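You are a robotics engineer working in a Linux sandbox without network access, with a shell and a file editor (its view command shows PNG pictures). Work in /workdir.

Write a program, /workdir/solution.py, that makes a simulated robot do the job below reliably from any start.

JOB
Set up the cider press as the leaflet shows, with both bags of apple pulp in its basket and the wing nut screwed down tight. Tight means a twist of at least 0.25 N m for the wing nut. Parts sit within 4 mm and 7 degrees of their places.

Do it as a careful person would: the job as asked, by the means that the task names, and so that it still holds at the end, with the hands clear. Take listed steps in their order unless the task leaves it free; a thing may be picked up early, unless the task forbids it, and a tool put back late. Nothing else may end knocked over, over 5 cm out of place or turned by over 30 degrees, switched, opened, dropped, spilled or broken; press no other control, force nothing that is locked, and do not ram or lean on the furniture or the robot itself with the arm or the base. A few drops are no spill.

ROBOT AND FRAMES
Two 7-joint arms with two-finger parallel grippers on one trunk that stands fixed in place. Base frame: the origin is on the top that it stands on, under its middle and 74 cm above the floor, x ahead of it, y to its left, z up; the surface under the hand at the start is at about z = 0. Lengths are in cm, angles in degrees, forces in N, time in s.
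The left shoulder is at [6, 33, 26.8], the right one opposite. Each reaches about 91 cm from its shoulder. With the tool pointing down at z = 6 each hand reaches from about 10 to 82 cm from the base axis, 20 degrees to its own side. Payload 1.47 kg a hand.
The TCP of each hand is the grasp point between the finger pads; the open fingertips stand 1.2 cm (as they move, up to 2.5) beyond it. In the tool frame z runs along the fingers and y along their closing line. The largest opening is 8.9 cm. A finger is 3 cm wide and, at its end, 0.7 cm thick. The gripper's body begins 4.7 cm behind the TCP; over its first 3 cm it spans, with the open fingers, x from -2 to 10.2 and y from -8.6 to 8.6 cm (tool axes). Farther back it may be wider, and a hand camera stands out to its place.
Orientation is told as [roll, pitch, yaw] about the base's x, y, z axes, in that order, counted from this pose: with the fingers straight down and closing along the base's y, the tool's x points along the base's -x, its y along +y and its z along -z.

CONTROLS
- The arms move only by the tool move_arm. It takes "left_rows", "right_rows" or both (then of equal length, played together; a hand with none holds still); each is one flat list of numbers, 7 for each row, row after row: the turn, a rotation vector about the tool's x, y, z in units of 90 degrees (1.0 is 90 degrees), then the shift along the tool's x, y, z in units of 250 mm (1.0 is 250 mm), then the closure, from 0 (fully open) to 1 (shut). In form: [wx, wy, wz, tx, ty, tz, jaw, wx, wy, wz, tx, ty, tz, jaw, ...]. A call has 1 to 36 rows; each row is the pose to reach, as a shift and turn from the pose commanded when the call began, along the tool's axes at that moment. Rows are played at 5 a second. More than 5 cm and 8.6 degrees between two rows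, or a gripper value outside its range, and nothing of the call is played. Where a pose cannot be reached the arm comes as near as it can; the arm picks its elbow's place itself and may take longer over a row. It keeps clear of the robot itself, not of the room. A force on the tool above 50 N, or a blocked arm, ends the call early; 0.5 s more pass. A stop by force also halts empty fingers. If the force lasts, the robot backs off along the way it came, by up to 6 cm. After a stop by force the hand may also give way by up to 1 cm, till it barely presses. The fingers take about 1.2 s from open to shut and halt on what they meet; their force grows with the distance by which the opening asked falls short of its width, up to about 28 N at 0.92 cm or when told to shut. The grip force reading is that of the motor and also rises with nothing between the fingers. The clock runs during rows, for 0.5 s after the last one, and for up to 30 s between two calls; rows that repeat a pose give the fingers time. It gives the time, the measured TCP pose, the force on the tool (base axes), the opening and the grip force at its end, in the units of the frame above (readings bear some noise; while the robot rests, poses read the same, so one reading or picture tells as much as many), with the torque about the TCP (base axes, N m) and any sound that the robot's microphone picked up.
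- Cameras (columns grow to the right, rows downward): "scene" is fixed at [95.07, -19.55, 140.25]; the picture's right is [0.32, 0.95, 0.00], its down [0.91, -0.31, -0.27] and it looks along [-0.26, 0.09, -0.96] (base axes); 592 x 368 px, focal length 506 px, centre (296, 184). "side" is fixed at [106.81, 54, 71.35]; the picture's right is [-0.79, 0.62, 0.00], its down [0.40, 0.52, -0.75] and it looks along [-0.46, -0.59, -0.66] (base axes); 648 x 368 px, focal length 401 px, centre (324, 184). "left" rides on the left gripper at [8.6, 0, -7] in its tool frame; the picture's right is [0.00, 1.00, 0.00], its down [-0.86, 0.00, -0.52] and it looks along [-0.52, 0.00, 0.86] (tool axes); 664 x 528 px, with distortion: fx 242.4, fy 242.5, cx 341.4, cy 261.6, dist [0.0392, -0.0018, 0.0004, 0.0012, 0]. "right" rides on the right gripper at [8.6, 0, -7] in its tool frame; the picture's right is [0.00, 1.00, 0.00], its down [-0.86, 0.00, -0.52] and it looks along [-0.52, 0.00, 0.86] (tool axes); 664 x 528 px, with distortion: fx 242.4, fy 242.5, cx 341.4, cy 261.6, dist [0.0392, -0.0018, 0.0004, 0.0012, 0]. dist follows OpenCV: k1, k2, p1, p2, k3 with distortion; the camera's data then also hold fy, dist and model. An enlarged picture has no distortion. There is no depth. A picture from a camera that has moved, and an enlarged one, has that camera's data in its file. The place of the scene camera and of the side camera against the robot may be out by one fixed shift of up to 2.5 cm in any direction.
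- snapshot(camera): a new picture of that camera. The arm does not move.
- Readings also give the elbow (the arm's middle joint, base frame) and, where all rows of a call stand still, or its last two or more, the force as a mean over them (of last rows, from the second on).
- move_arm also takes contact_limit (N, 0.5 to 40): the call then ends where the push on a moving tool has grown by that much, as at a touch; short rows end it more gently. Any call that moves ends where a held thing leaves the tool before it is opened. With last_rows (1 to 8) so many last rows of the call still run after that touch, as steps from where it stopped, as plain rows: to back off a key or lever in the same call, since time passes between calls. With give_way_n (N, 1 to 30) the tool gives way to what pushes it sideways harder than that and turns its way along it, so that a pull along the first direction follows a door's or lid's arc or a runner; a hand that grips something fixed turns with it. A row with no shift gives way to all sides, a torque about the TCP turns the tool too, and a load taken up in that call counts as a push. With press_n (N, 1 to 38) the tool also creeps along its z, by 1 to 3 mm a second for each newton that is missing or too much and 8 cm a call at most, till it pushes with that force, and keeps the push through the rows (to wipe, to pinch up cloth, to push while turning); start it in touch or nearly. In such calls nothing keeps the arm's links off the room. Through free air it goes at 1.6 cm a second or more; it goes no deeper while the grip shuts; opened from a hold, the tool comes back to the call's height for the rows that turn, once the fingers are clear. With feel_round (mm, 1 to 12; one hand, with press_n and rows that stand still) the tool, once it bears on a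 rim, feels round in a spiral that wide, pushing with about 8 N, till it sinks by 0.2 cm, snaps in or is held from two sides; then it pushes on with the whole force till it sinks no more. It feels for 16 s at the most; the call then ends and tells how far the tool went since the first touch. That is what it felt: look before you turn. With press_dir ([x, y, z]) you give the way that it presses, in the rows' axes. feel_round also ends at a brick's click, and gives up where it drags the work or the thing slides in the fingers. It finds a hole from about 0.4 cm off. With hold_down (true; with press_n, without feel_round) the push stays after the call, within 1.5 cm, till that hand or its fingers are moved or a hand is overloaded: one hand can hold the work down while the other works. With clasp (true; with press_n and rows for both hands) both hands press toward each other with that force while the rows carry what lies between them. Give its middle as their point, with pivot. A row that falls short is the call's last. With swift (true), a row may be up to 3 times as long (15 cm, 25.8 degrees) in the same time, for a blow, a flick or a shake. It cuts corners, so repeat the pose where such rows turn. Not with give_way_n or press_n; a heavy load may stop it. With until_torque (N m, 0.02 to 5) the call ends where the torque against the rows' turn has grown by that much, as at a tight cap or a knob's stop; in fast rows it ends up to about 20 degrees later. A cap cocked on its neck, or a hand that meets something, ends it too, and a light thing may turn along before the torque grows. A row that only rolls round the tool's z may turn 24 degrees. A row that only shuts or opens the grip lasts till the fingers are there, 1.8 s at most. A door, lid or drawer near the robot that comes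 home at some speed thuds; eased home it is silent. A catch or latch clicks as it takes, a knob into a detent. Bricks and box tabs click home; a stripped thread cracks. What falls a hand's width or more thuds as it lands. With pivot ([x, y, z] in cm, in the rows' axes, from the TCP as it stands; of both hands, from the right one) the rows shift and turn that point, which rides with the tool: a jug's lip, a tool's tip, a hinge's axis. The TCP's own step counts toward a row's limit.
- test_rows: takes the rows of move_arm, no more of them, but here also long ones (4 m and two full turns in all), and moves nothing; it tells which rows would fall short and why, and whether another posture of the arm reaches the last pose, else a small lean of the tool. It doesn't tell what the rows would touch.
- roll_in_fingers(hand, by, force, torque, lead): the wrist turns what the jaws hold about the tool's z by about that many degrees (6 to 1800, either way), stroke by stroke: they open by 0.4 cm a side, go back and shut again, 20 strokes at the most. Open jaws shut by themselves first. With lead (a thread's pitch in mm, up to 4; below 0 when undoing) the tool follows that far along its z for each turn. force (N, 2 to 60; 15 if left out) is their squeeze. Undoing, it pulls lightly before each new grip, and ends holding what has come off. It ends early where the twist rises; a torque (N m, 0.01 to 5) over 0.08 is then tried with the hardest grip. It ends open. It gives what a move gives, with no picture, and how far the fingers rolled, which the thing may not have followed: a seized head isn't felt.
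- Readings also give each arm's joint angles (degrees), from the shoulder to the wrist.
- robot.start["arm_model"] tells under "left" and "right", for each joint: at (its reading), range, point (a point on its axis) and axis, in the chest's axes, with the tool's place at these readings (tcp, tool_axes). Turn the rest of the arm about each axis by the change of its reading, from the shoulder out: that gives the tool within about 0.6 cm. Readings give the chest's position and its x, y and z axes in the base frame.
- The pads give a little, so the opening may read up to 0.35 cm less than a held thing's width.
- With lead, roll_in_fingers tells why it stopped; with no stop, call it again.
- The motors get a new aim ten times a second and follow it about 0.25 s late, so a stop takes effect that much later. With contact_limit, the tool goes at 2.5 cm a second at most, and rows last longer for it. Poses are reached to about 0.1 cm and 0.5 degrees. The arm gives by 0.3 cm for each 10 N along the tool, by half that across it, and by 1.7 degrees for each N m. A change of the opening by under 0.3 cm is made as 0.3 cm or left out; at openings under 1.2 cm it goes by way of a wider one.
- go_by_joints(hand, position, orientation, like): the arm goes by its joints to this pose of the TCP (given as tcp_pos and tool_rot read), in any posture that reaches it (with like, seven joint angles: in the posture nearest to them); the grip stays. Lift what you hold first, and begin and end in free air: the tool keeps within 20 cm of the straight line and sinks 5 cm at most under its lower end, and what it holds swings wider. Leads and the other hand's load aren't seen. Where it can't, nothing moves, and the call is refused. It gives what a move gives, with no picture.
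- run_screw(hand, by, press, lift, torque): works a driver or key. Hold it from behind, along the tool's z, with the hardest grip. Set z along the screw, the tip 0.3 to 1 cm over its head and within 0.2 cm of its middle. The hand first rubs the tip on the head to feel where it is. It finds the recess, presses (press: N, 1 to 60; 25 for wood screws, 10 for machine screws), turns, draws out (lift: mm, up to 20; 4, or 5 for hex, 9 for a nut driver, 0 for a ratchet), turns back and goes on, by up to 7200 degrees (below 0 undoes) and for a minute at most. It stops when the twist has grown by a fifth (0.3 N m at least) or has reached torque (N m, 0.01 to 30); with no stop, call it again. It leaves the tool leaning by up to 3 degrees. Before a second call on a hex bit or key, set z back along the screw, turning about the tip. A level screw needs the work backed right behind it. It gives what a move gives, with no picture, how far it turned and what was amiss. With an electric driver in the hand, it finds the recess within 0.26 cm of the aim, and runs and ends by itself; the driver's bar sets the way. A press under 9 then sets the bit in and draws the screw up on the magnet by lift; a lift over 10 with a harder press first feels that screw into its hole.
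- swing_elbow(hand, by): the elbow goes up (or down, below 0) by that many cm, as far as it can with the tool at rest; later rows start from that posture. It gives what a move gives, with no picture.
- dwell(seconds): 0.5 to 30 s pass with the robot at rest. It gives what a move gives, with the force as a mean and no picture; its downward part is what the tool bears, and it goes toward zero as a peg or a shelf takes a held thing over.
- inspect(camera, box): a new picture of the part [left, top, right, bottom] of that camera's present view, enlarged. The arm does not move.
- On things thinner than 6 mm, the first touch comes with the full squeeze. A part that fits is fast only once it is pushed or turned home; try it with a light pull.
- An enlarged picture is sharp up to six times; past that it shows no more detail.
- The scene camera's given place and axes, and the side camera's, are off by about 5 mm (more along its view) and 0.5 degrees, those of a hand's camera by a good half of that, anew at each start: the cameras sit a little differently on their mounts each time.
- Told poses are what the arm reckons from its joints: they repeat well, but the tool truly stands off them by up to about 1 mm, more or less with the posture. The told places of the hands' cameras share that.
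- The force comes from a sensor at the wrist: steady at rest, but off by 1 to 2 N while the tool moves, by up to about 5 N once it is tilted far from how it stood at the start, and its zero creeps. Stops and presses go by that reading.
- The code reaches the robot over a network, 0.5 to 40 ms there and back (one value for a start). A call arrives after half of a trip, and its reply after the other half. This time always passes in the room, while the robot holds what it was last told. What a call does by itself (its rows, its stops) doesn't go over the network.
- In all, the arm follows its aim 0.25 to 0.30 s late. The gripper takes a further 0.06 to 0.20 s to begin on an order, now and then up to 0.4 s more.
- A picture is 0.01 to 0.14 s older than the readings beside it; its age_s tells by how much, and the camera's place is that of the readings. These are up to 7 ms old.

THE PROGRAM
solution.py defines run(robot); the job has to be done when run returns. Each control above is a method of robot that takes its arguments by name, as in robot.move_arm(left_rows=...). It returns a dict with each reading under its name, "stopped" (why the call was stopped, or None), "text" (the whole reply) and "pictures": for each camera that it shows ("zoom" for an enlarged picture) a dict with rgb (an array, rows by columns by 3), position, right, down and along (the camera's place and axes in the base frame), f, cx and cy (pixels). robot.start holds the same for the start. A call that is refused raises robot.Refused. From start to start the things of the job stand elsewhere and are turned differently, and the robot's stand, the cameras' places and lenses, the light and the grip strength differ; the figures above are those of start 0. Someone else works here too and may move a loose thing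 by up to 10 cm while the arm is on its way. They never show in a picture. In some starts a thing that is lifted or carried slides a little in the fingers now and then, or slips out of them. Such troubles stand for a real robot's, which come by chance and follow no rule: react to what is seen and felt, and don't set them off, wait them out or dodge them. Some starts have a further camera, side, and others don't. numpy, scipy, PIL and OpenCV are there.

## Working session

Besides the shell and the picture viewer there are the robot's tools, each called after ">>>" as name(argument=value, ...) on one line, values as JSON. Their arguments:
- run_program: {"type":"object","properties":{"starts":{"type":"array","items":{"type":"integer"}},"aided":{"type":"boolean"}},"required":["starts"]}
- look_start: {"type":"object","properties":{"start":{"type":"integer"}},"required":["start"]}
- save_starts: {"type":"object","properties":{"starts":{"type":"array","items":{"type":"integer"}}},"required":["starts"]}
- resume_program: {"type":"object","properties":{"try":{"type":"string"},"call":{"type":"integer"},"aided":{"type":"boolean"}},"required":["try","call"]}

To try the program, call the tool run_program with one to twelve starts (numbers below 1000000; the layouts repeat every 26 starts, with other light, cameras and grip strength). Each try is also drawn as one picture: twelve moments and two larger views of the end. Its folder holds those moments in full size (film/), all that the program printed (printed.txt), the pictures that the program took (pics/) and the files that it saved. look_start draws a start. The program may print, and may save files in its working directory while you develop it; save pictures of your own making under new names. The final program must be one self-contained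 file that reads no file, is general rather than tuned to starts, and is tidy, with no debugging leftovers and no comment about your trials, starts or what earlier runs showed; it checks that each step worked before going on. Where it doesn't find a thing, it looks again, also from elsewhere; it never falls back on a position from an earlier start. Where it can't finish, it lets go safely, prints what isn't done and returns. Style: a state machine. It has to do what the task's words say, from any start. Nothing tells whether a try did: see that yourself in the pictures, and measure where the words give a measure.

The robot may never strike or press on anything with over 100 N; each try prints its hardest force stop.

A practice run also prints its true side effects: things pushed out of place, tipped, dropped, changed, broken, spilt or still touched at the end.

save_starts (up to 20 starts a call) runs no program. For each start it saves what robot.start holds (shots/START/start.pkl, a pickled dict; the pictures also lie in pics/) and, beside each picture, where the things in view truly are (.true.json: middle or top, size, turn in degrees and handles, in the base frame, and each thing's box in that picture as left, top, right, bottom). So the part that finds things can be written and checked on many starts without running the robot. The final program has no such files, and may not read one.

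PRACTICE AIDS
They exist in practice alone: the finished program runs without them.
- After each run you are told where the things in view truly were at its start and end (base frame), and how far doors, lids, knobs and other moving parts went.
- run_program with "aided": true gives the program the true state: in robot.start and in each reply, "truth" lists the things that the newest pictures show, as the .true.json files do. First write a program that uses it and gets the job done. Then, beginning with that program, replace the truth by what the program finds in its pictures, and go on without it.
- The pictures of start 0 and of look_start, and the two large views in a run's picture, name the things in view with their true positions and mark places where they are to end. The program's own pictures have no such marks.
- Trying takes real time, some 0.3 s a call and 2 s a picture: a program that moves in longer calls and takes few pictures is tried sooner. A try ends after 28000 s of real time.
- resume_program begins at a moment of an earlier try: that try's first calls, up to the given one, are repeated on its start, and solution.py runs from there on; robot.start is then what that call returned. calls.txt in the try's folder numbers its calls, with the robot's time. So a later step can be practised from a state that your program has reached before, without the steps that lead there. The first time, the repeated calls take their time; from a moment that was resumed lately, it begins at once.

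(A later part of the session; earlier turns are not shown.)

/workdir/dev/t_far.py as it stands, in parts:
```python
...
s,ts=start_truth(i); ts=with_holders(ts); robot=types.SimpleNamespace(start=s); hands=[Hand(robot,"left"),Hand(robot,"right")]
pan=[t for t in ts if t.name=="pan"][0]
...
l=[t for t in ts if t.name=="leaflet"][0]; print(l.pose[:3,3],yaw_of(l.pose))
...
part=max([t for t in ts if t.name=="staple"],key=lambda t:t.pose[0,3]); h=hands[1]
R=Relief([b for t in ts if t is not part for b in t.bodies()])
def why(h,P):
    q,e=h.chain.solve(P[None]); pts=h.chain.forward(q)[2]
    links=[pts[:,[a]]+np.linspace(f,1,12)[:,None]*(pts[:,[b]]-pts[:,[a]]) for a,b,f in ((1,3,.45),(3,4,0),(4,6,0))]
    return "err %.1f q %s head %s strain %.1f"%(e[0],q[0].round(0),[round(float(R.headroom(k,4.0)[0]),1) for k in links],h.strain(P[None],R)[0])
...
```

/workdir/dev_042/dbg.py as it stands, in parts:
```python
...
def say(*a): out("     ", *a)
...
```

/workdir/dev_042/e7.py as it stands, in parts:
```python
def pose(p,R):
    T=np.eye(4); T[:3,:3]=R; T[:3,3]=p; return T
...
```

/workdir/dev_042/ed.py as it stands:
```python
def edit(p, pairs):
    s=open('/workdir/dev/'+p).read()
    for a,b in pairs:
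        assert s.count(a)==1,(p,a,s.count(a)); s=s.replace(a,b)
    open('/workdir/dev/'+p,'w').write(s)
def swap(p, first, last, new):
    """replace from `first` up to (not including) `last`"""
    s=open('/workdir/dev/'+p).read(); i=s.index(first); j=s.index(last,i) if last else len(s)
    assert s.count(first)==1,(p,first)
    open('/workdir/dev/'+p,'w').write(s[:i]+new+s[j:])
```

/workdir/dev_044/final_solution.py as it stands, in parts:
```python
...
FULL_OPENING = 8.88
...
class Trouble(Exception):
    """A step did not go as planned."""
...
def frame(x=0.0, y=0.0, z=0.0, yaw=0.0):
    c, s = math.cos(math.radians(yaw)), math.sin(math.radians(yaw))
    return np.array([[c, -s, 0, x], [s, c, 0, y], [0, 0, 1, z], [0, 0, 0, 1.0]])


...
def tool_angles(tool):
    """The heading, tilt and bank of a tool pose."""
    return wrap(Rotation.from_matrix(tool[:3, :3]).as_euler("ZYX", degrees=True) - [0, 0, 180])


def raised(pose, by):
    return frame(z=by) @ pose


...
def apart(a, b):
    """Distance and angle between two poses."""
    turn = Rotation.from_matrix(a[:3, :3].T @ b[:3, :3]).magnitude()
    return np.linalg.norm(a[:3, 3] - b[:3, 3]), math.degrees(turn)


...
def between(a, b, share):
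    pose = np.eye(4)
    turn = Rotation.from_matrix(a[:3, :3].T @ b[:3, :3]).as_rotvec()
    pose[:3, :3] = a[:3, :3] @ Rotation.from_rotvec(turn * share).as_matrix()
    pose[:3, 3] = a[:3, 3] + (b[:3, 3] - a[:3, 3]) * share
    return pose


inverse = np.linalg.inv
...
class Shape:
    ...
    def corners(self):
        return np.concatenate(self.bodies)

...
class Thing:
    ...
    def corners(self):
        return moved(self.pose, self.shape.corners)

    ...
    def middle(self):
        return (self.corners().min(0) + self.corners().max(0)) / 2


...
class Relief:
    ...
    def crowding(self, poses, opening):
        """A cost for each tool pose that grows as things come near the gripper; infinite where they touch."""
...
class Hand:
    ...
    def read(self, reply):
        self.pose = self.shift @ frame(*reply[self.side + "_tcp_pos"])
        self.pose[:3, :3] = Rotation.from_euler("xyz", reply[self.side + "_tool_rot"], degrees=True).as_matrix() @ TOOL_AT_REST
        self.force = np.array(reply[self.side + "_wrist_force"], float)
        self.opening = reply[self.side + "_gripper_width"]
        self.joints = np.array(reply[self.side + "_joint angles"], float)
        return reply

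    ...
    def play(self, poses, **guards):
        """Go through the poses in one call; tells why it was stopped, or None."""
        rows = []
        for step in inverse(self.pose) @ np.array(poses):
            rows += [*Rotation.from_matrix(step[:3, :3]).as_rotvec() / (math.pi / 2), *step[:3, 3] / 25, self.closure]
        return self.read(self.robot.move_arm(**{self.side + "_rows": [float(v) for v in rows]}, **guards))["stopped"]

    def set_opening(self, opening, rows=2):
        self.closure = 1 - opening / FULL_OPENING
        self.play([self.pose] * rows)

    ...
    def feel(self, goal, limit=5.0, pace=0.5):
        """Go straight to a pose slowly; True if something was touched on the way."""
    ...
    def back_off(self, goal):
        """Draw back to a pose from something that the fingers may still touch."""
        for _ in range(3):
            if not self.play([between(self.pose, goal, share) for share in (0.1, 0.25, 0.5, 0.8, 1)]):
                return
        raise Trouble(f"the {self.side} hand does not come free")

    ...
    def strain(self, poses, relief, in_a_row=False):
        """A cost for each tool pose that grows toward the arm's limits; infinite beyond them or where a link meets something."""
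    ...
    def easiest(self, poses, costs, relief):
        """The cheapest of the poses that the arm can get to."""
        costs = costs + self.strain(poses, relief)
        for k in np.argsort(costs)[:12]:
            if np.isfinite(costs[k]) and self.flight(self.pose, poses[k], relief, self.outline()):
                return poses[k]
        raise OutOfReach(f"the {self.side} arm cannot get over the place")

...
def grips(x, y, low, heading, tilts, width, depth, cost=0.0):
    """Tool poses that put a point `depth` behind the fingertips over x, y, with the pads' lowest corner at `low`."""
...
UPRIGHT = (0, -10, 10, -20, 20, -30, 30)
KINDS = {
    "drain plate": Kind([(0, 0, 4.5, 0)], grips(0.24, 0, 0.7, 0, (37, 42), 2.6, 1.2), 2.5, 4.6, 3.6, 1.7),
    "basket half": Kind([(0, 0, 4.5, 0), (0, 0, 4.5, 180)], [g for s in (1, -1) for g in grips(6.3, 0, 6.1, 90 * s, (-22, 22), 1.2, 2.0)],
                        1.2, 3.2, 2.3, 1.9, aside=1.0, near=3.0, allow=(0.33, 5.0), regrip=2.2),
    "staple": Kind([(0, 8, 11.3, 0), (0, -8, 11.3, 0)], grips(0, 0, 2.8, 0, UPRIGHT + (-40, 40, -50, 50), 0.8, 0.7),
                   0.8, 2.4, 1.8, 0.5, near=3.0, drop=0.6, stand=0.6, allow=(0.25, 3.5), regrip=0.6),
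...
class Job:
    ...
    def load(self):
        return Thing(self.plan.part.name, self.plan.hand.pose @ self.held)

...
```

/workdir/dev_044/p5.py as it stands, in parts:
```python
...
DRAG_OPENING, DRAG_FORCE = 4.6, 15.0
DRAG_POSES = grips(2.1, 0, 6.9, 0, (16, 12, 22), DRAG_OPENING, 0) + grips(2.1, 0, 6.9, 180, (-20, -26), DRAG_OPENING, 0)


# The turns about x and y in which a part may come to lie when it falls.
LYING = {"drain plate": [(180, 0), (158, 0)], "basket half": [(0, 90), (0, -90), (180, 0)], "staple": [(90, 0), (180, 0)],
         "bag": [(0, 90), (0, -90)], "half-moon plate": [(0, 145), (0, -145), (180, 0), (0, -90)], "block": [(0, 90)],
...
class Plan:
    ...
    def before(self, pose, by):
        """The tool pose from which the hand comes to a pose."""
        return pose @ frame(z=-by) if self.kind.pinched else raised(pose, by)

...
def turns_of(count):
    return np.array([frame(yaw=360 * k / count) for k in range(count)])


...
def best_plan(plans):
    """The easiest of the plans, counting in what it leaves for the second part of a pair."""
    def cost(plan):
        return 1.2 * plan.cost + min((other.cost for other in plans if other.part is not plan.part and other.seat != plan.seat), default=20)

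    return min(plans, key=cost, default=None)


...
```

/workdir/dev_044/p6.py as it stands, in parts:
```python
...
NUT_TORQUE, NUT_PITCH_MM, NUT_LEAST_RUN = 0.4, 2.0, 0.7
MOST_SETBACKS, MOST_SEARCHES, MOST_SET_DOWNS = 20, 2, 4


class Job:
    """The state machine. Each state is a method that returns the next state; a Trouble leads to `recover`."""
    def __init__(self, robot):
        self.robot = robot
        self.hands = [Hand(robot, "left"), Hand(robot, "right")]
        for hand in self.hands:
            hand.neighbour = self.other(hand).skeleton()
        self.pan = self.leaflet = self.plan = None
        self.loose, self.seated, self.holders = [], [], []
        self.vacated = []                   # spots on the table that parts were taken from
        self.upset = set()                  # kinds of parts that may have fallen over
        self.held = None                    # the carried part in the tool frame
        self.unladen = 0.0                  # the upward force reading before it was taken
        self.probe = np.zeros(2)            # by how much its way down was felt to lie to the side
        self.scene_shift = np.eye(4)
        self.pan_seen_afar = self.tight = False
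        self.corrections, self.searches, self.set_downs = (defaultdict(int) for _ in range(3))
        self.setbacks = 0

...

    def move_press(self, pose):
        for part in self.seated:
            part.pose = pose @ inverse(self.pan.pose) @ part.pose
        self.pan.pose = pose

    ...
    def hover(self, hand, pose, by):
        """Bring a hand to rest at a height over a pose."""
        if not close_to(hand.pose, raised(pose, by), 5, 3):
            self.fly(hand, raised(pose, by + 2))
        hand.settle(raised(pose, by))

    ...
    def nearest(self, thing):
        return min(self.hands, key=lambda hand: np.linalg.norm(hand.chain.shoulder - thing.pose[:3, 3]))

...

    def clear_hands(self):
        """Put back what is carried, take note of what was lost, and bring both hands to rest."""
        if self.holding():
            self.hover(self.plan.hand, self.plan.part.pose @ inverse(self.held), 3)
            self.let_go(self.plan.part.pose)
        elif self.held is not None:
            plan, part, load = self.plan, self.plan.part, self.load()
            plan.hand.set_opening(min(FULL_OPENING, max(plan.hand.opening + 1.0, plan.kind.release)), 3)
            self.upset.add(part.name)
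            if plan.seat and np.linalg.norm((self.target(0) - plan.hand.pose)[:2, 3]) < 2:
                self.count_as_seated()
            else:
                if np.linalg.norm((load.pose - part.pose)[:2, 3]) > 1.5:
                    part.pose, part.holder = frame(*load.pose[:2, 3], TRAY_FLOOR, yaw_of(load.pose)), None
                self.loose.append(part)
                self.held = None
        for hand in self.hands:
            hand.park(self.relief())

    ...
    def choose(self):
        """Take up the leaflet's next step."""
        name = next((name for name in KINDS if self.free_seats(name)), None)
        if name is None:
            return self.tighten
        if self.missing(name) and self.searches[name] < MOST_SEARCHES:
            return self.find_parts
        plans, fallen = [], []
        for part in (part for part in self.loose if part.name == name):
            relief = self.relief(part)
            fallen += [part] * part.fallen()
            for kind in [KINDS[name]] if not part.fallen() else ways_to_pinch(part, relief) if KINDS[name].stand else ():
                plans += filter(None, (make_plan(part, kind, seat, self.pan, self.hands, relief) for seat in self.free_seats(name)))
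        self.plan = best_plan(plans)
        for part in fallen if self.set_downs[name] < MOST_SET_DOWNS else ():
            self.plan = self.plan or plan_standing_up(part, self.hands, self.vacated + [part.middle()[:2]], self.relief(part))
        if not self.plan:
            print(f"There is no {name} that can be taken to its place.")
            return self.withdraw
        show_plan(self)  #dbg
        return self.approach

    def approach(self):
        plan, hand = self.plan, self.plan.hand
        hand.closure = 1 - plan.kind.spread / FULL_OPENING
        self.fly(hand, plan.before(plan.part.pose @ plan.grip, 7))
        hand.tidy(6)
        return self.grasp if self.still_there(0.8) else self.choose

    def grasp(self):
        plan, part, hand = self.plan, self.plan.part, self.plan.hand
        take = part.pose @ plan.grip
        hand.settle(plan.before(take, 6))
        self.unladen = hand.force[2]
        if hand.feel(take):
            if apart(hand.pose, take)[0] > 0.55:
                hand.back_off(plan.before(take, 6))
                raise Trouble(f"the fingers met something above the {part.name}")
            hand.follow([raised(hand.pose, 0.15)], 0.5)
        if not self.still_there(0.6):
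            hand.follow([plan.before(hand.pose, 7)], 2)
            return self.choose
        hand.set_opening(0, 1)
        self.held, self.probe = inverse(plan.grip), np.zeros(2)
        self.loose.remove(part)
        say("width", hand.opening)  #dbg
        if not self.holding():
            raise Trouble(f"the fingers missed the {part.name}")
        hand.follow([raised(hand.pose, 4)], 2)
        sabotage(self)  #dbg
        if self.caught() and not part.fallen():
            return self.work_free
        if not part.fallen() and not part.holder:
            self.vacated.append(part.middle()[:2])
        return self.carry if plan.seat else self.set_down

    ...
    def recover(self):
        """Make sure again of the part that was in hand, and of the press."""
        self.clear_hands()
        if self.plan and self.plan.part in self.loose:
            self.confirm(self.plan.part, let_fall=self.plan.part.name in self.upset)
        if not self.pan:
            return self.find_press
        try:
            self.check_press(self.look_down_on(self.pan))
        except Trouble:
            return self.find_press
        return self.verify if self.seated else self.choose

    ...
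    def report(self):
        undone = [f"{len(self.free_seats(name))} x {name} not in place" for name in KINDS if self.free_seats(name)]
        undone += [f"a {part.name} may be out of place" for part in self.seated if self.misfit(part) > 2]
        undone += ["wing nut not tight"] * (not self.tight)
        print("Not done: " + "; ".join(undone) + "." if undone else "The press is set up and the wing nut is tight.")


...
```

```bash
cd /workdir && cat > dev/t_far2.py <<'E'
__name__="x"
exec(open('/workdir/dev/t_far.py').read())
near=[t for t in ts if t.name=="staple" and t is not part][0]; ts.remove(near)
hold=near.holder
way=-part.pose[:3,0]*np.sign(part.pose[0,0])
for d in (0,4.5,6,8):
    P0=frame(*way*d)@part.pose
    print("draw",d,[(round(tool_angles(P0@g)[1]),why(h,P0@g).split("head")[1]) for c,g in KINDS["staple"].grips if tool_angles(P0@g)[1]<-25 or 25<tool_angles(P0@g)[1] and np.isfinite(h.strain((P0@g)[None],R)[0])])
for c,g in grips(0,0,0.8,0,UPRIGHT+(-40,40,-50,50),1.8,0.7):
    P=hold.pose@g
    if np.isfinite(h.strain(P[None],R)[0]): print(tool_angles(P).round(),R.crowding(P[None],3.4),why(h,P))
print(l.corners()[:, :2].round()[[0,2,-4,-2]])
E
python dev/t_far2.py 24 | tail -9; python - <<'E'
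import json,glob
for f in sorted(glob.glob('/workdir/shots/*/pics/*.true.json')):
    for t in json.load(open(f))['things']:
        if 'tray' in t['name']: print(f[14:],t)
E
```

```text
/11/pics/000_left.true.json {'name': 'pulp tray', 'centre': [28.0, 21.5, 0.6], 'size': [33.0, 32.0, 1.2], 'yaw': 135.0, 'tilt': 0, 'foot_top_z': [0.0, 1.2], 'box': [225, -11, 525, 251]}
/11/pics/000_right.true.json {'name': 'pulp tray', 'centre': [28.0, 21.5, 0.6], 'size': [33.0, 32.0, 1.2], 'yaw': 135.0, 'tilt': 0, 'foot_top_z': [0.0, 1.2]}
/11/pics/000_scene.true.json {'name': 'pulp tray', 'centre': [28.0, 21.5, 0.6], 'size': [33.0, 32.0, 1.2], 'yaw': 135.0, 'tilt': 0, 'foot_top_z': [0.0, 1.2], 'box': [123, 38, 268, 174]}
/11/pics/000_side.true.json {'name': 'pulp tray', 'centre': [28.0, 21.5, 0.6], 'size': [33.0, 32.0, 1.2], 'yaw': 135.0, 'tilt': 0, 'foot_top_z': [0.0, 1.2], 'box': [367, 87, 490, 174]}
/24/pics/000_left.true.json {'name': 'pulp tray', 'centre': [35.0, 21.6, 0.6], 'size': [33.0, 32.0, 1.2], 'yaw': 135.0, 'tilt': 0, 'foot_top_z': [0.0, 1.2], 'box': [230, -10, 501, 280]}
/24/pics/000_right.true.json {'name': 'pulp tray', 'centre': [35.0, 21.6, 0.6], 'size': [33.0, 32.0, 1.2], 'yaw': 135.0, 'tilt': 0, 'foot_top_z': [0.0, 1.2]}
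/24/pics/000_scene.true.json {'name': 'pulp tray', 'centre': [35.0, 21.6, 0.6], 'size': [33.0, 32.0, 1.2], 'yaw': 135.0, 'tilt': 0, 'foot_top_z': [0.0, 1.2], 'box': [343, 118, 464, 224]}
/24/pics/000_side.true.json {'name': 'pulp tray', 'centre': [35.0, 21.6, 0.6], 'size': [33.0, 32.0, 1.2], 'yaw': 135.0, 'tilt': 0, 'foot_top_z': [0.0, 1.2], 'box': [365, 94, 485, 185]}
/6/pics/000_left.true.json {'name': 'basket tray', 'centre': [53.3, -32.9, 1.5], 'size': [33.0, 32.0, 3.0], 'yaw': 87.0, 'tilt': 0, 'foot_top_z': [0.0, 3.0], 'box': [-5, 169, 219, 321]}
/6/pics/000_right.true.json {'name': 'basket tray', 'centre': [53.3, -32.9, 1.5], 'size': [33.0, 32.0, 3.0], 'yaw': 87.0, 'tilt': 0, 'foot_top_z': [0.0, 3.0], 'box': [161, 159, 402, 336]}
/6/pics/000_scene.true.json {'name': 'basket tray', 'centre': [53.3, -32.9, 1.5], 'size': [33.0, 32.0, 3.0], 'yaw': 87.0, 'tilt': 0, 'foot_top_z': [0.0, 3.0], 'box': [248, 67, 363, 180]}
/6/pics/000_side.true.json {'name': 'basket tray', 'centre': [53.3, -32.9, 1.5], 'size': [33.0, 32.0, 3.0], 'yaw': 87.0, 'tilt': 0, 'foot_top_z': [0.0, 3.0], 'box': [242, 91, 372, 173]}
/8/pics/000_left.true.json {'name': 'basket tray', 'centre': [55.5, -24.0, 1.5], 'size': [33.0, 32.0, 3.0], 'yaw': 91.0, 'tilt': 0, 'foot_top_z': [0.0, 3.0], 'box': [-5, 167, 209, 327]}
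/8/pics/000_right.true.json {'name': 'basket tray', 'centre': [55.5, -24.0, 1.5], 'size': [33.0, 32.0, 3.0], 'yaw': 91.0, 'tilt': 0, 'foot_top_z': [0.0, 3.0], 'box': [178, 161, 421, 336]}
/8/pics/000_scene.true.json {'name': 'basket tray', 'centre': [55.5, -24.0, 1.5], 'size': [33.0, 32.0, 3.0], 'yaw': 91.0, 'tilt': 0, 'foot_top_z': [0.0, 3.0], 'box': [126, 84, 297, 240]}
/8/pics/000_side.true.json {'name': 'basket tray', 'centre': [55.5, -24.0, 1.5], 'size': [33.0, 32.0, 3.0], 'yaw': 91.0, 'tilt': 0, 'foot_top_z': [0.0, 3.0], 'box': [158, 194, 375, 368]}
/9/pics/000_left.true.json {'name': 'pulp tray', 'centre': [53.5, 14.7, 0.6], 'size': [33.0, 32.0, 1.2], 'yaw': 89.0, 'tilt': 0, 'foot_top_z': [0.0, 1.2], 'box': [305, 107, 576, 312]}
/9/pics/000_right.true.json {'name': 'pulp tray', 'centre': [53.5, 14.7, 0.6], 'size': [33.0, 32.0, 1.2], 'yaw': 89.0, 'tilt': 0, 'foot_top_z': [0.0, 1.2], 'box': [501, 182, 691, 345]}
/9/pics/000_scene.true.json {'name': 'pulp tray', 'centre': [53.5, 14.7, 0.6], 'size': [33.0, 32.0, 1.2], 'yaw': 89.0, 'tilt': 0, 'foot_top_z': [0.0, 1.2], 'box': [327, 194, 487, 356]}
/9/pics/000_side.true.json {'name': 'pulp tray', 'centre': [53.5, 14.7, 0.6], 'size': [33.0, 32.0, 1.2], 'yaw': 89.0, 'tilt': 0, 'foot_top_z': [0.0, 1.2], 'box': [336, 74, 471, 166]}Traceback (most recent call last):
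  File "/workdir/dev/t_far2.py", line 2, in <module>
    exec(open('/workdir/dev/t_far.py').read())
    ~~~~^^^^^^^^^^^^^^^^^^^^^^^^^^^^^^^^^^^^^^
  File "<string>", line 1, in <module>
  File "<string>", line 3, in <module>
  File "p2", line 255, in <module>
    return _process_class(cls, init, repr, eq, order, unsafe_hash,
                          frozen, match_args, kw_only, slots,
                          weakref_slot)
    and _is_type(type, cls, dataclasses, dataclasses.KW_ONLY,
        ~~~~~~~~^^^^^^^^^^^^^^^^^^^^^^^^^^^^^^^^^^^^^^^^^^^^^
                 _is_kw_only))):
                 ^^^^^^^^^^^^
    ns = sys.modules.get(cls.__module__).__dict__
         ^^^^^^^^^^^^^^^^^^^^^^^^^^^^^^^^^^^^^^^^
AttributeError: 'NoneType' object has no attribute '__dict__'. Did you mean: '__dir__'?
```

```bash
cd /workdir && sed -i '1d' dev/t_far2.py && python dev/t_far2.py 24 | tail -10
```

```text
[ 45. -50.   0.] crowd 0.0 err 0.0 q [  4.  67.   0.  55.  64.  34. -89.] head [3.4, 20.1, 15.8] strain inf
[-135.  -50.   -0.] crowd 0.0 err 18.4 q [ 18.  81.   0.  22. -26.  88. 145.] head [-0.0, 17.3, 13.1] strain inf
[45. 50.  0.] crowd 0.0 err 18.4 q [ 18.  81.   0.  22. -26.  88. -35.] head [-0.0, 17.3, 13.1] strain inf
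[-135.   50.    0.] crowd 0.0 err 0.0 q [ 4. 67.  0. 55. 64. 34. 91.] head [3.4, 20.1, 15.8] strain inf
(0, 8, 11.3, 0) None
(0, -8, 11.3, 0) None
draw 0 [(-30, ' [-0.3, 12.5, 19.2] strain inf'), (-40, ' [2.6, 18.5, 17.7] strain inf'), (-50, ' [3.4, 20.1, 15.8] strain inf')]
draw 4.5 [(-30, ' [4.2, 17.6, 19.3] strain inf'), (-40, ' [5.0, 19.5, 17.7] strain 5.9'), (-50, ' [5.3, 20.0, 15.8] strain 5.4')]
draw 6 [(-30, ' [5.0, 19.3, 19.3] strain 6.1'), (-40, ' [5.6, 20.7, 17.7] strain 4.8'), (-50, ' [5.8, 21.1, 15.8] strain 4.4')]
draw 8 [(-30, ' [5.8, 21.1, 19.3] strain 4.4'), (-40, ' [6.3, 22.2, 17.7] strain 3.4'), (-50, ' [6.4, 18.1, 15.8] strain 3.2')]Traceback (most recent call last):
  File "/workdir/dev/t_far2.py", line 9, in <module>
    P=hold.pose@g
      ^^^^^^^^^
AttributeError: 'NoneType' object has no attribute 'pose'
```

```bash
cd /workdir && sed -i 's/hold=near.holder/hold=near/' dev/t_far2.py && sed -i 's/if np.isfinite(h.strain(P\[None\],R)\[0\]): print/print/' dev/t_far2.py && python dev/t_far2.py 24 | tail -16;  grep -n "def with_holders" -A8 dev/truth.py
```

```text
draw 8 [(-30, ' [5.8, 21.1, 19.3] strain 4.4'), (-40, ' [6.3, 22.2, 17.7] strain 3.4'), (-50, ' [6.4, 18.1, 15.8] strain 3.2')]
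[45.  0.  0.] [2.5] err 5.5 q [ 14.  74.   0.  34.   0.  63. -31.] head [1.8, 21.0, 13.8] strain inf
[ 45. -10.   0.] [2.5] err 17.5 q [ 12.  81.   0.  22.   6.  70. -34.] head [0.1, 17.5, 13.2] strain inf
[45. 10.  0.] [2.5] err 7.2 q [ 15.  87.   0.  22.  -5.  85. -30.] head [-2.2, 14.1, 4.9] strain inf
[ 45. -20.   0.] [2.5] err 0.0 q [ 11.  72.   0.  39.  14.  53. -41.] head [2.1, 17.3, 13.6] strain inf
[45. 20.  0.] [2.5] err 9.9 q [ 17.  82.   0.  22.  -9.  84. -29.] head [-0.3, 16.9, 11.7] strain inf
[ 45. -30.   0.] [2.5] err 0.0 q [ 10.  63.   0.  60.  29.  35. -56.] head [4.3, 21.8, 17.3] strain inf
[45. 30.  0.] [2.5] err 12.8 q [ 18.  79.   0.  22. -13.  85. -28.] head [0.7, 18.5, 15.5] strain inf
[ 45. -40.   0.] [2.5] err 0.0 q [ 10.  60.   0.  68.  53.  27. -77.] head [5.0, 20.7, 15.8] strain 5.9
[45. 40.  0.] [2.5] err 15.1 q [ 20.  79.   0.  22. -17.  88. -28.] head [0.6, 18.3, 15.0] strain inf
[ 45. -50.   0.] [2.5] err 0.0 q [  10.   59.    0.   72.   79.   27. -102.] head [5.2, 18.4, 13.8] strain 5.6
[45. 50.  0.] [2.5] err 17.2 q [ 22.  80.   0.  22. -22.  91. -29.] head [0.5, 18.0, 14.3] strain inf
[[ 24. -45.]
 [  2.  -9.]
 [ 41. -35.]
 [ 19.   1.]]
15:def with_holders(ts):
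16-    return ts+[Thing(t.name+" holder",t.pose.copy()) for t in ts if t.name in("staple","washer") and t.pose[2,3]<3]
17-def start_truth(i):
18-    import json,pickle
19-    s=pickle.load(open(f'/workdir/shots/{i}/start.pkl','rb')); seen={}
20-    for c in s['pictures']:
21-        for t in json.load(open(f'/workdir/shots/{i}/pics/000_{c}.true.json'))['things']: seen[(t['name'],tuple(t['centre']))]=t
22-    return s,true_things(seen.values())
```

```bash
cd /workdir && python - <<'E'
exec(open('dev/ed.py').read())
edit('p5.py',[
('''DRAG_POSES = grips(2.1, 0, 6.9, 0, (16, 12, 22), DRAG_OPENING, 0) + grips(2.1, 0, 6.9, 180, (-20, -26), DRAG_OPENING, 0)

''','''DRAG_POSES = grips(2.1, 0, 6.9, 0, (16, 12, 22), DRAG_OPENING, 0) + grips(2.1, 0, 6.9, 180, (-20, -26), DRAG_OPENING, 0)
HOLDER_WIDTH, HOLDER_OPENING = 1.9, 3.8
HOLDER_GRIPS = {name: [g for x in (-1.2, 1.2) for heading in (0, 180) for g in grips(x, 0, low, heading, range(0, -51, -10), HOLDER_WIDTH, 0.7)]
                for name, low in (("staple holder", 1.2), ("washer holder", -0.6))}
'''),
])
edit('p6.py',[
('''MOST_SETBACKS, MOST_SEARCHES, MOST_SET_DOWNS = 20, 2, 4
''','''MOST_SETBACKS, MOST_SEARCHES, MOST_SET_DOWNS = 20, 2, 4
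FAR, TRAY_SPAN, TRAY_DRAW = 75.0, 20.0, 8.0
'''),
('''        self.scene_shift = np.eye(4)
        self.pan_seen_afar = self.tight = False
        self.corrections, self.searches, self.set_downs = (defaultdict(int) for _ in range(3))
''','''        self.handle = None                  # the holder by which a tray is drawn nearer
        self.handle_home = None             # the pose it had before
        self.scene_shift = np.eye(4)
        self.pan_seen_afar = self.tight = False
        self.corrections, self.searches, self.set_downs, self.balks = (defaultdict(int) for _ in range(4))
'''),
('''    def move_press(self, pose):
''','''    def on_tray(self, holder):
        return [thing for thing in self.loose + self.holders if apart(thing.pose, holder.pose)[0] < TRAY_SPAN]

    def handles(self, name):
        """The empty holders on the trays of the far parts of a kind."""
        far = {part for part in self.loose if part.name == name and np.linalg.norm(part.middle() - self.nearest(part).chain.shoulder) > FAR}
        return [holder for holder in self.holders if far & set(self.on_tray(holder)) and all(part.holder is not holder for part in self.loose)]

    def tray_drawn(self):
        return self.handle is not None and apart(self.handle.pose, self.handle_home)[0] > 2

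    def move_press(self, pose):
'''),
('''    def clear_hands(self):
''','''    def slide_tray(self, goal):
        """Take a tray by its handle and slide it, with what stands on it, till the handle is at a pose."""
        hand, relief, motion = self.nearest(self.handle), self.relief(), goal @ inverse(self.handle.pose)
        costs, poses = map(np.array, zip(*HOLDER_GRIPS[self.handle.name]))
        poses = self.handle.pose @ poses
        hand.closure = 1 - HOLDER_OPENING / FULL_OPENING
        pose = hand.easiest(poses, costs / 2 + relief.crowding(poses, HOLDER_OPENING) + hand.strain(motion @ poses, relief), relief)
        self.hover(hand, pose, 4)
        if not hand.feel(pose) or hand.pose[2, 3] < pose[2, 3] + 0.4:
            hand.set_opening(0, 1)
            start = hand.pose
            if abs(hand.opening - HOLDER_WIDTH) < 0.6:
                hand.play([between(start, motion @ start, share) for share in np.linspace(0, 1, 19)[1:]], contact_limit=20)
            say("tray", tool_angles(pose), hand.opening, (hand.pose - start)[:3, 3], hand.force)  #dbg
            for thing in self.on_tray(self.handle):
                thing.pose = frame(*(hand.pose - start)[:2, 3]) @ thing.pose
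            hand.set_opening(HOLDER_OPENING, 3)
        hand.back_off(raised(hand.pose, 4))
        if apart(self.handle.pose, goal)[0] > 2:
            raise Trouble("the tray has not come along")

    def clear_hands(self):
'''),
('''        self.plan = best_plan(plans)
''','''        self.plan = best_plan(plans)
        if (not self.plan or self.balks[name] > 1) and self.handles(name) and not self.tray_drawn():
            if self.handle not in self.handles(name):
                self.handle = self.handles(name)[0]
                self.handle_home = self.handle.pose
            return self.draw_tray
'''),
('''    def approach(self):
''','''    def draw_tray(self):
        """A part stands too far off: draw its tray toward the arm, along one of its edges and not toward the press."""
        home = self.handle_home
        ways = (home @ turns_of(4))[:, :3, 0]
        ways = np.delete(ways, np.argmax(ways @ (self.pan.pose - home)[:3, 3]), 0)
        way = ways[np.argmax(ways @ (self.nearest(self.handle).chain.shoulder - home[:3, 3]))]
        self.slide_tray(frame(*TRAY_DRAW * way[:2]) @ home)
        return self.choose

    def approach(self):
'''),
('''                hand.back_off(plan.before(take, 6))
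''','''                hand.back_off(plan.before(take, 6))
                self.balks[part.name] += 1
'''),
('''        self.clear_hands()
        if self.plan and self.plan.part in self.loose:
''','''        self.clear_hands()
        if self.tight:
            return self.withdraw
        if self.plan and self.plan.part in self.loose:
'''),
('''        self.clear_hands()
        return self.report
''','''        self.clear_hands()
        return self.return_tray if self.tray_drawn() else self.report

    def return_tray(self):
        self.slide_tray(self.handle_home)
        return self.withdraw
'''),
('''        undone += ["wing nut not tight"] * (not self.tight)
''','''        undone += ["wing nut not tight"] * (not self.tight) + ["tray not put back"] * self.tray_drawn()
'''),
])
E
./build.sh final && python dev/names.py && ./build.sh dev
cat > dev/t_tray.py <<'E'
exec(open('/workdir/dev/t_far.py').read().split('if __name__')[0])
exec(open('/workdir/dev/p6.py').read())
job=Job(robot); job.hands=hands; job.pan=pan; job.leaflet=l
near=[t for t in ts if t.name=="staple" and t is not part][0]
job.holders=[t for t in ts if t.name.endswith("holder")]
for t in ts:
    if t.name in("staple","washer"): t.holder=min(job.holders,key=lambda k:apart(k.pose,t.pose)[0])
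job.loose=[t for t in ts if t.name in KINDS and t.name not in("drain plate","basket half") and t is not near]
H=job.handles("staple"); print(H)
home=H[0].pose; ways=(home@turns_of(4))[:,:3,0]; ways=np.delete(ways,np.argmax(ways@(pan.pose-home)[:3,3]),0); way=ways[np.argmax(ways@(h.chain.shoulder-home[:3,3]))]; print(way,[t.name for t in job.on_tray(H[0])])
R=job.relief(); costs,poses=map(np.array,zip(*HOLDER_GRIPS[H[0].name])); poses=home@poses; motion=frame(*8*way[:2])
h.pose=h.rest
P=h.easiest(poses,costs/2+R.crowding(poses,HOLDER_OPENING)+h.strain(motion@poses,R),R); print(tool_angles(P),(inverse(home)@P)[:3,3],why(h,P),R.crowding(P[None],HOLDER_OPENING))
E
python dev/t_tray.py 24
```

```text
1999 ../solution.py
undefined: []
unused: []
longest line 154
2113 ../solution.py
['pan', 'drain plate', 'basket half', 'staple', 'bag', 'half-moon plate', 'block', 'basket half', 'staple', 'bag', 'half-moon plate', 'block', 'thrust plate', 'washer', 'wing nut', 'staple holder', 'staple holder', 'washer holder']
leaflet 0.6929675648938648 [ 21.57 -21.8    0.  ] 31.582362921960925
[ 21.57 -21.8    0.  ] 31.582362921960925
[Thing(name='staple holder', pose=array([[  0.71,  -0.71,   0.  ,  82.9 ],
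       [  0.71,   0.71,   0.  , -14.4 ],
       [  0.  ,   0.  ,   1.  ,   0.6 ],
       [  0.  ,   0.  ,   0.  ,   1.  ]]), holder=None, plan=None)]
[-0.71 -0.71  0.  ] ['staple', 'block', 'block', 'staple holder', 'staple holder']
[ 45. -40.   0.] [-2.36  0.    4.08] err 0.0 q [ 10.  57.   0.  72.  55.  27. -80.] head [5.6, 22.7, 16.2] strain 4.8 [1.]
```

```bash
cd /workdir && ls && cat build.sh && md5sum solution.py dev_044/final_solution.py && wc -l solution.py dev/p*.py
```

```text
__pycache__
build.sh
dev
dev_029
dev_030
dev_034
dev_042
dev_044
dev_pre6
montage.py
pics
runs
shots
solution.py
start0
v
#!/bin/bash
# build.sh dev|final [extra files]
cd /workdir/dev
if [ "$1" = final ]; then cat p1.py p2.py p3.py p4.py p5.py p6.py | grep -v '#dbg$' > ../solution.py
else shift; cat p1.py p2.py p3.py p4.py p5.py p6.py truth.py dbg.py "$@" > ../solution.py; fi
python -m py_compile ../solution.py && wc -l ../solution.py
182f7559e9c4448fd73be66568db738d  solution.py
15de5ab5d3b73ec750cfb86a219e5347  dev_044/final_solution.py
  2113 solution.py
   105 dev/p1.py
   276 dev/p2.py
   384 dev/p3.py
   356 dev/p4.py
   219 dev/p5.py
   686 dev/p6.py
  4139 total
```

```bash
cd /workdir && diff dev_044/p5.py dev/p5.py; diff dev_044/p6.py dev/p6.py; for i in 1 2 3 4; do diff dev_044/p$i.py dev/p$i.py; done
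```

```text
61c61,63
< 
---
> HOLDER_WIDTH, HOLDER_OPENING = 1.9, 3.8
> HOLDER_GRIPS = {name: [g for x in (-1.2, 1.2) for heading in (0, 180) for g in grips(x, 0, low, heading, range(0, -51, -10), HOLDER_WIDTH, 0.7)]
>                 for name, low in (("staple holder", 1.2), ("washer holder", -0.6))}
12a13
> FAR, TRAY_SPAN, TRAY_DRAW = 75.0, 20.0, 8.0
29a31,32
>         self.handle = None                  # the holder by which a tray is drawn nearer
>         self.handle_home = None             # the pose it had before
32c35
<         self.corrections, self.searches, self.set_downs = (defaultdict(int) for _ in range(3))
---
>         self.corrections, self.searches, self.set_downs, self.balks = (defaultdict(int) for _ in range(4))
63a67,77
>     def on_tray(self, holder):
>         return [thing for thing in self.loose + self.holders if apart(thing.pose, holder.pose)[0] < TRAY_SPAN]
> 
>     def handles(self, name):
>         """The empty holders on the trays of the far parts of a kind."""
>         far = {part for part in self.loose if part.name == name and np.linalg.norm(part.middle() - self.nearest(part).chain.shoulder) > FAR}
>         return [holder for holder in self.holders if far & set(self.on_tray(holder)) and all(part.holder is not holder for part in self.loose)]
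> 
>     def tray_drawn(self):
>         return self.handle is not None and apart(self.handle.pose, self.handle_home)[0] > 2
> 
280a295,315
>     def slide_tray(self, goal):
>         """Take a tray by its handle and slide it, with what stands on it, till the handle is at a pose."""
>         hand, relief, motion = self.nearest(self.handle), self.relief(), goal @ inverse(self.handle.pose)
>         costs, poses = map(np.array, zip(*HOLDER_GRIPS[self.handle.name]))
>         poses = self.handle.pose @ poses
>         hand.closure = 1 - HOLDER_OPENING / FULL_OPENING
>         pose = hand.easiest(poses, costs / 2 + relief.crowding(poses, HOLDER_OPENING) + hand.strain(motion @ poses, relief), relief)
>         self.hover(hand, pose, 4)
>         if not hand.feel(pose) or hand.pose[2, 3] < pose[2, 3] + 0.4:
>             hand.set_opening(0, 1)
>             start = hand.pose
>             if abs(hand.opening - HOLDER_WIDTH) < 0.6:
>                 hand.play([between(start, motion @ start, share) for share in np.linspace(0, 1, 19)[1:]], contact_limit=20)
>             say("tray", tool_angles(pose), hand.opening, (hand.pose - start)[:3, 3], hand.force)  #dbg
>             for thing in self.on_tray(self.handle):
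>                 thing.pose = frame(*(hand.pose - start)[:2, 3]) @ thing.pose
>             hand.set_opening(HOLDER_OPENING, 3)
>         hand.back_off(raised(hand.pose, 4))
>         if apart(self.handle.pose, goal)[0] > 2:
>             raise Trouble("the tray has not come along")
> 
398a434,438
>         if (not self.plan or self.balks[name] > 1) and self.handles(name) and not self.tray_drawn():
>             if self.handle not in self.handles(name):
>                 self.handle = self.handles(name)[0]
>                 self.handle_home = self.handle.pose
>             return self.draw_tray
406a447,455
>     def draw_tray(self):
>         """A part stands too far off: draw its tray toward the arm, along one of its edges and not toward the press."""
>         home = self.handle_home
>         ways = (home @ turns_of(4))[:, :3, 0]
>         ways = np.delete(ways, np.argmax(ways @ (self.pan.pose - home)[:3, 3]), 0)
>         way = ways[np.argmax(ways @ (self.nearest(self.handle).chain.shoulder - home[:3, 3]))]
>         self.slide_tray(frame(*TRAY_DRAW * way[:2]) @ home)
>         return self.choose
> 
421a471
>                 self.balks[part.name] += 1
602a653,654
>         if self.tight:
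>             return self.withdraw
620c672,676
<         return self.report
---
>         return self.return_tray if self.tray_drawn() else self.report
> 
>     def return_tray(self):
>         self.slide_tray(self.handle_home)
>         return self.withdraw
625c681
<         undone += ["wing nut not tight"] * (not self.tight)
---
>         undone += ["wing nut not tight"] * (not self.tight) + ["tray not put back"] * self.tray_drawn()
```

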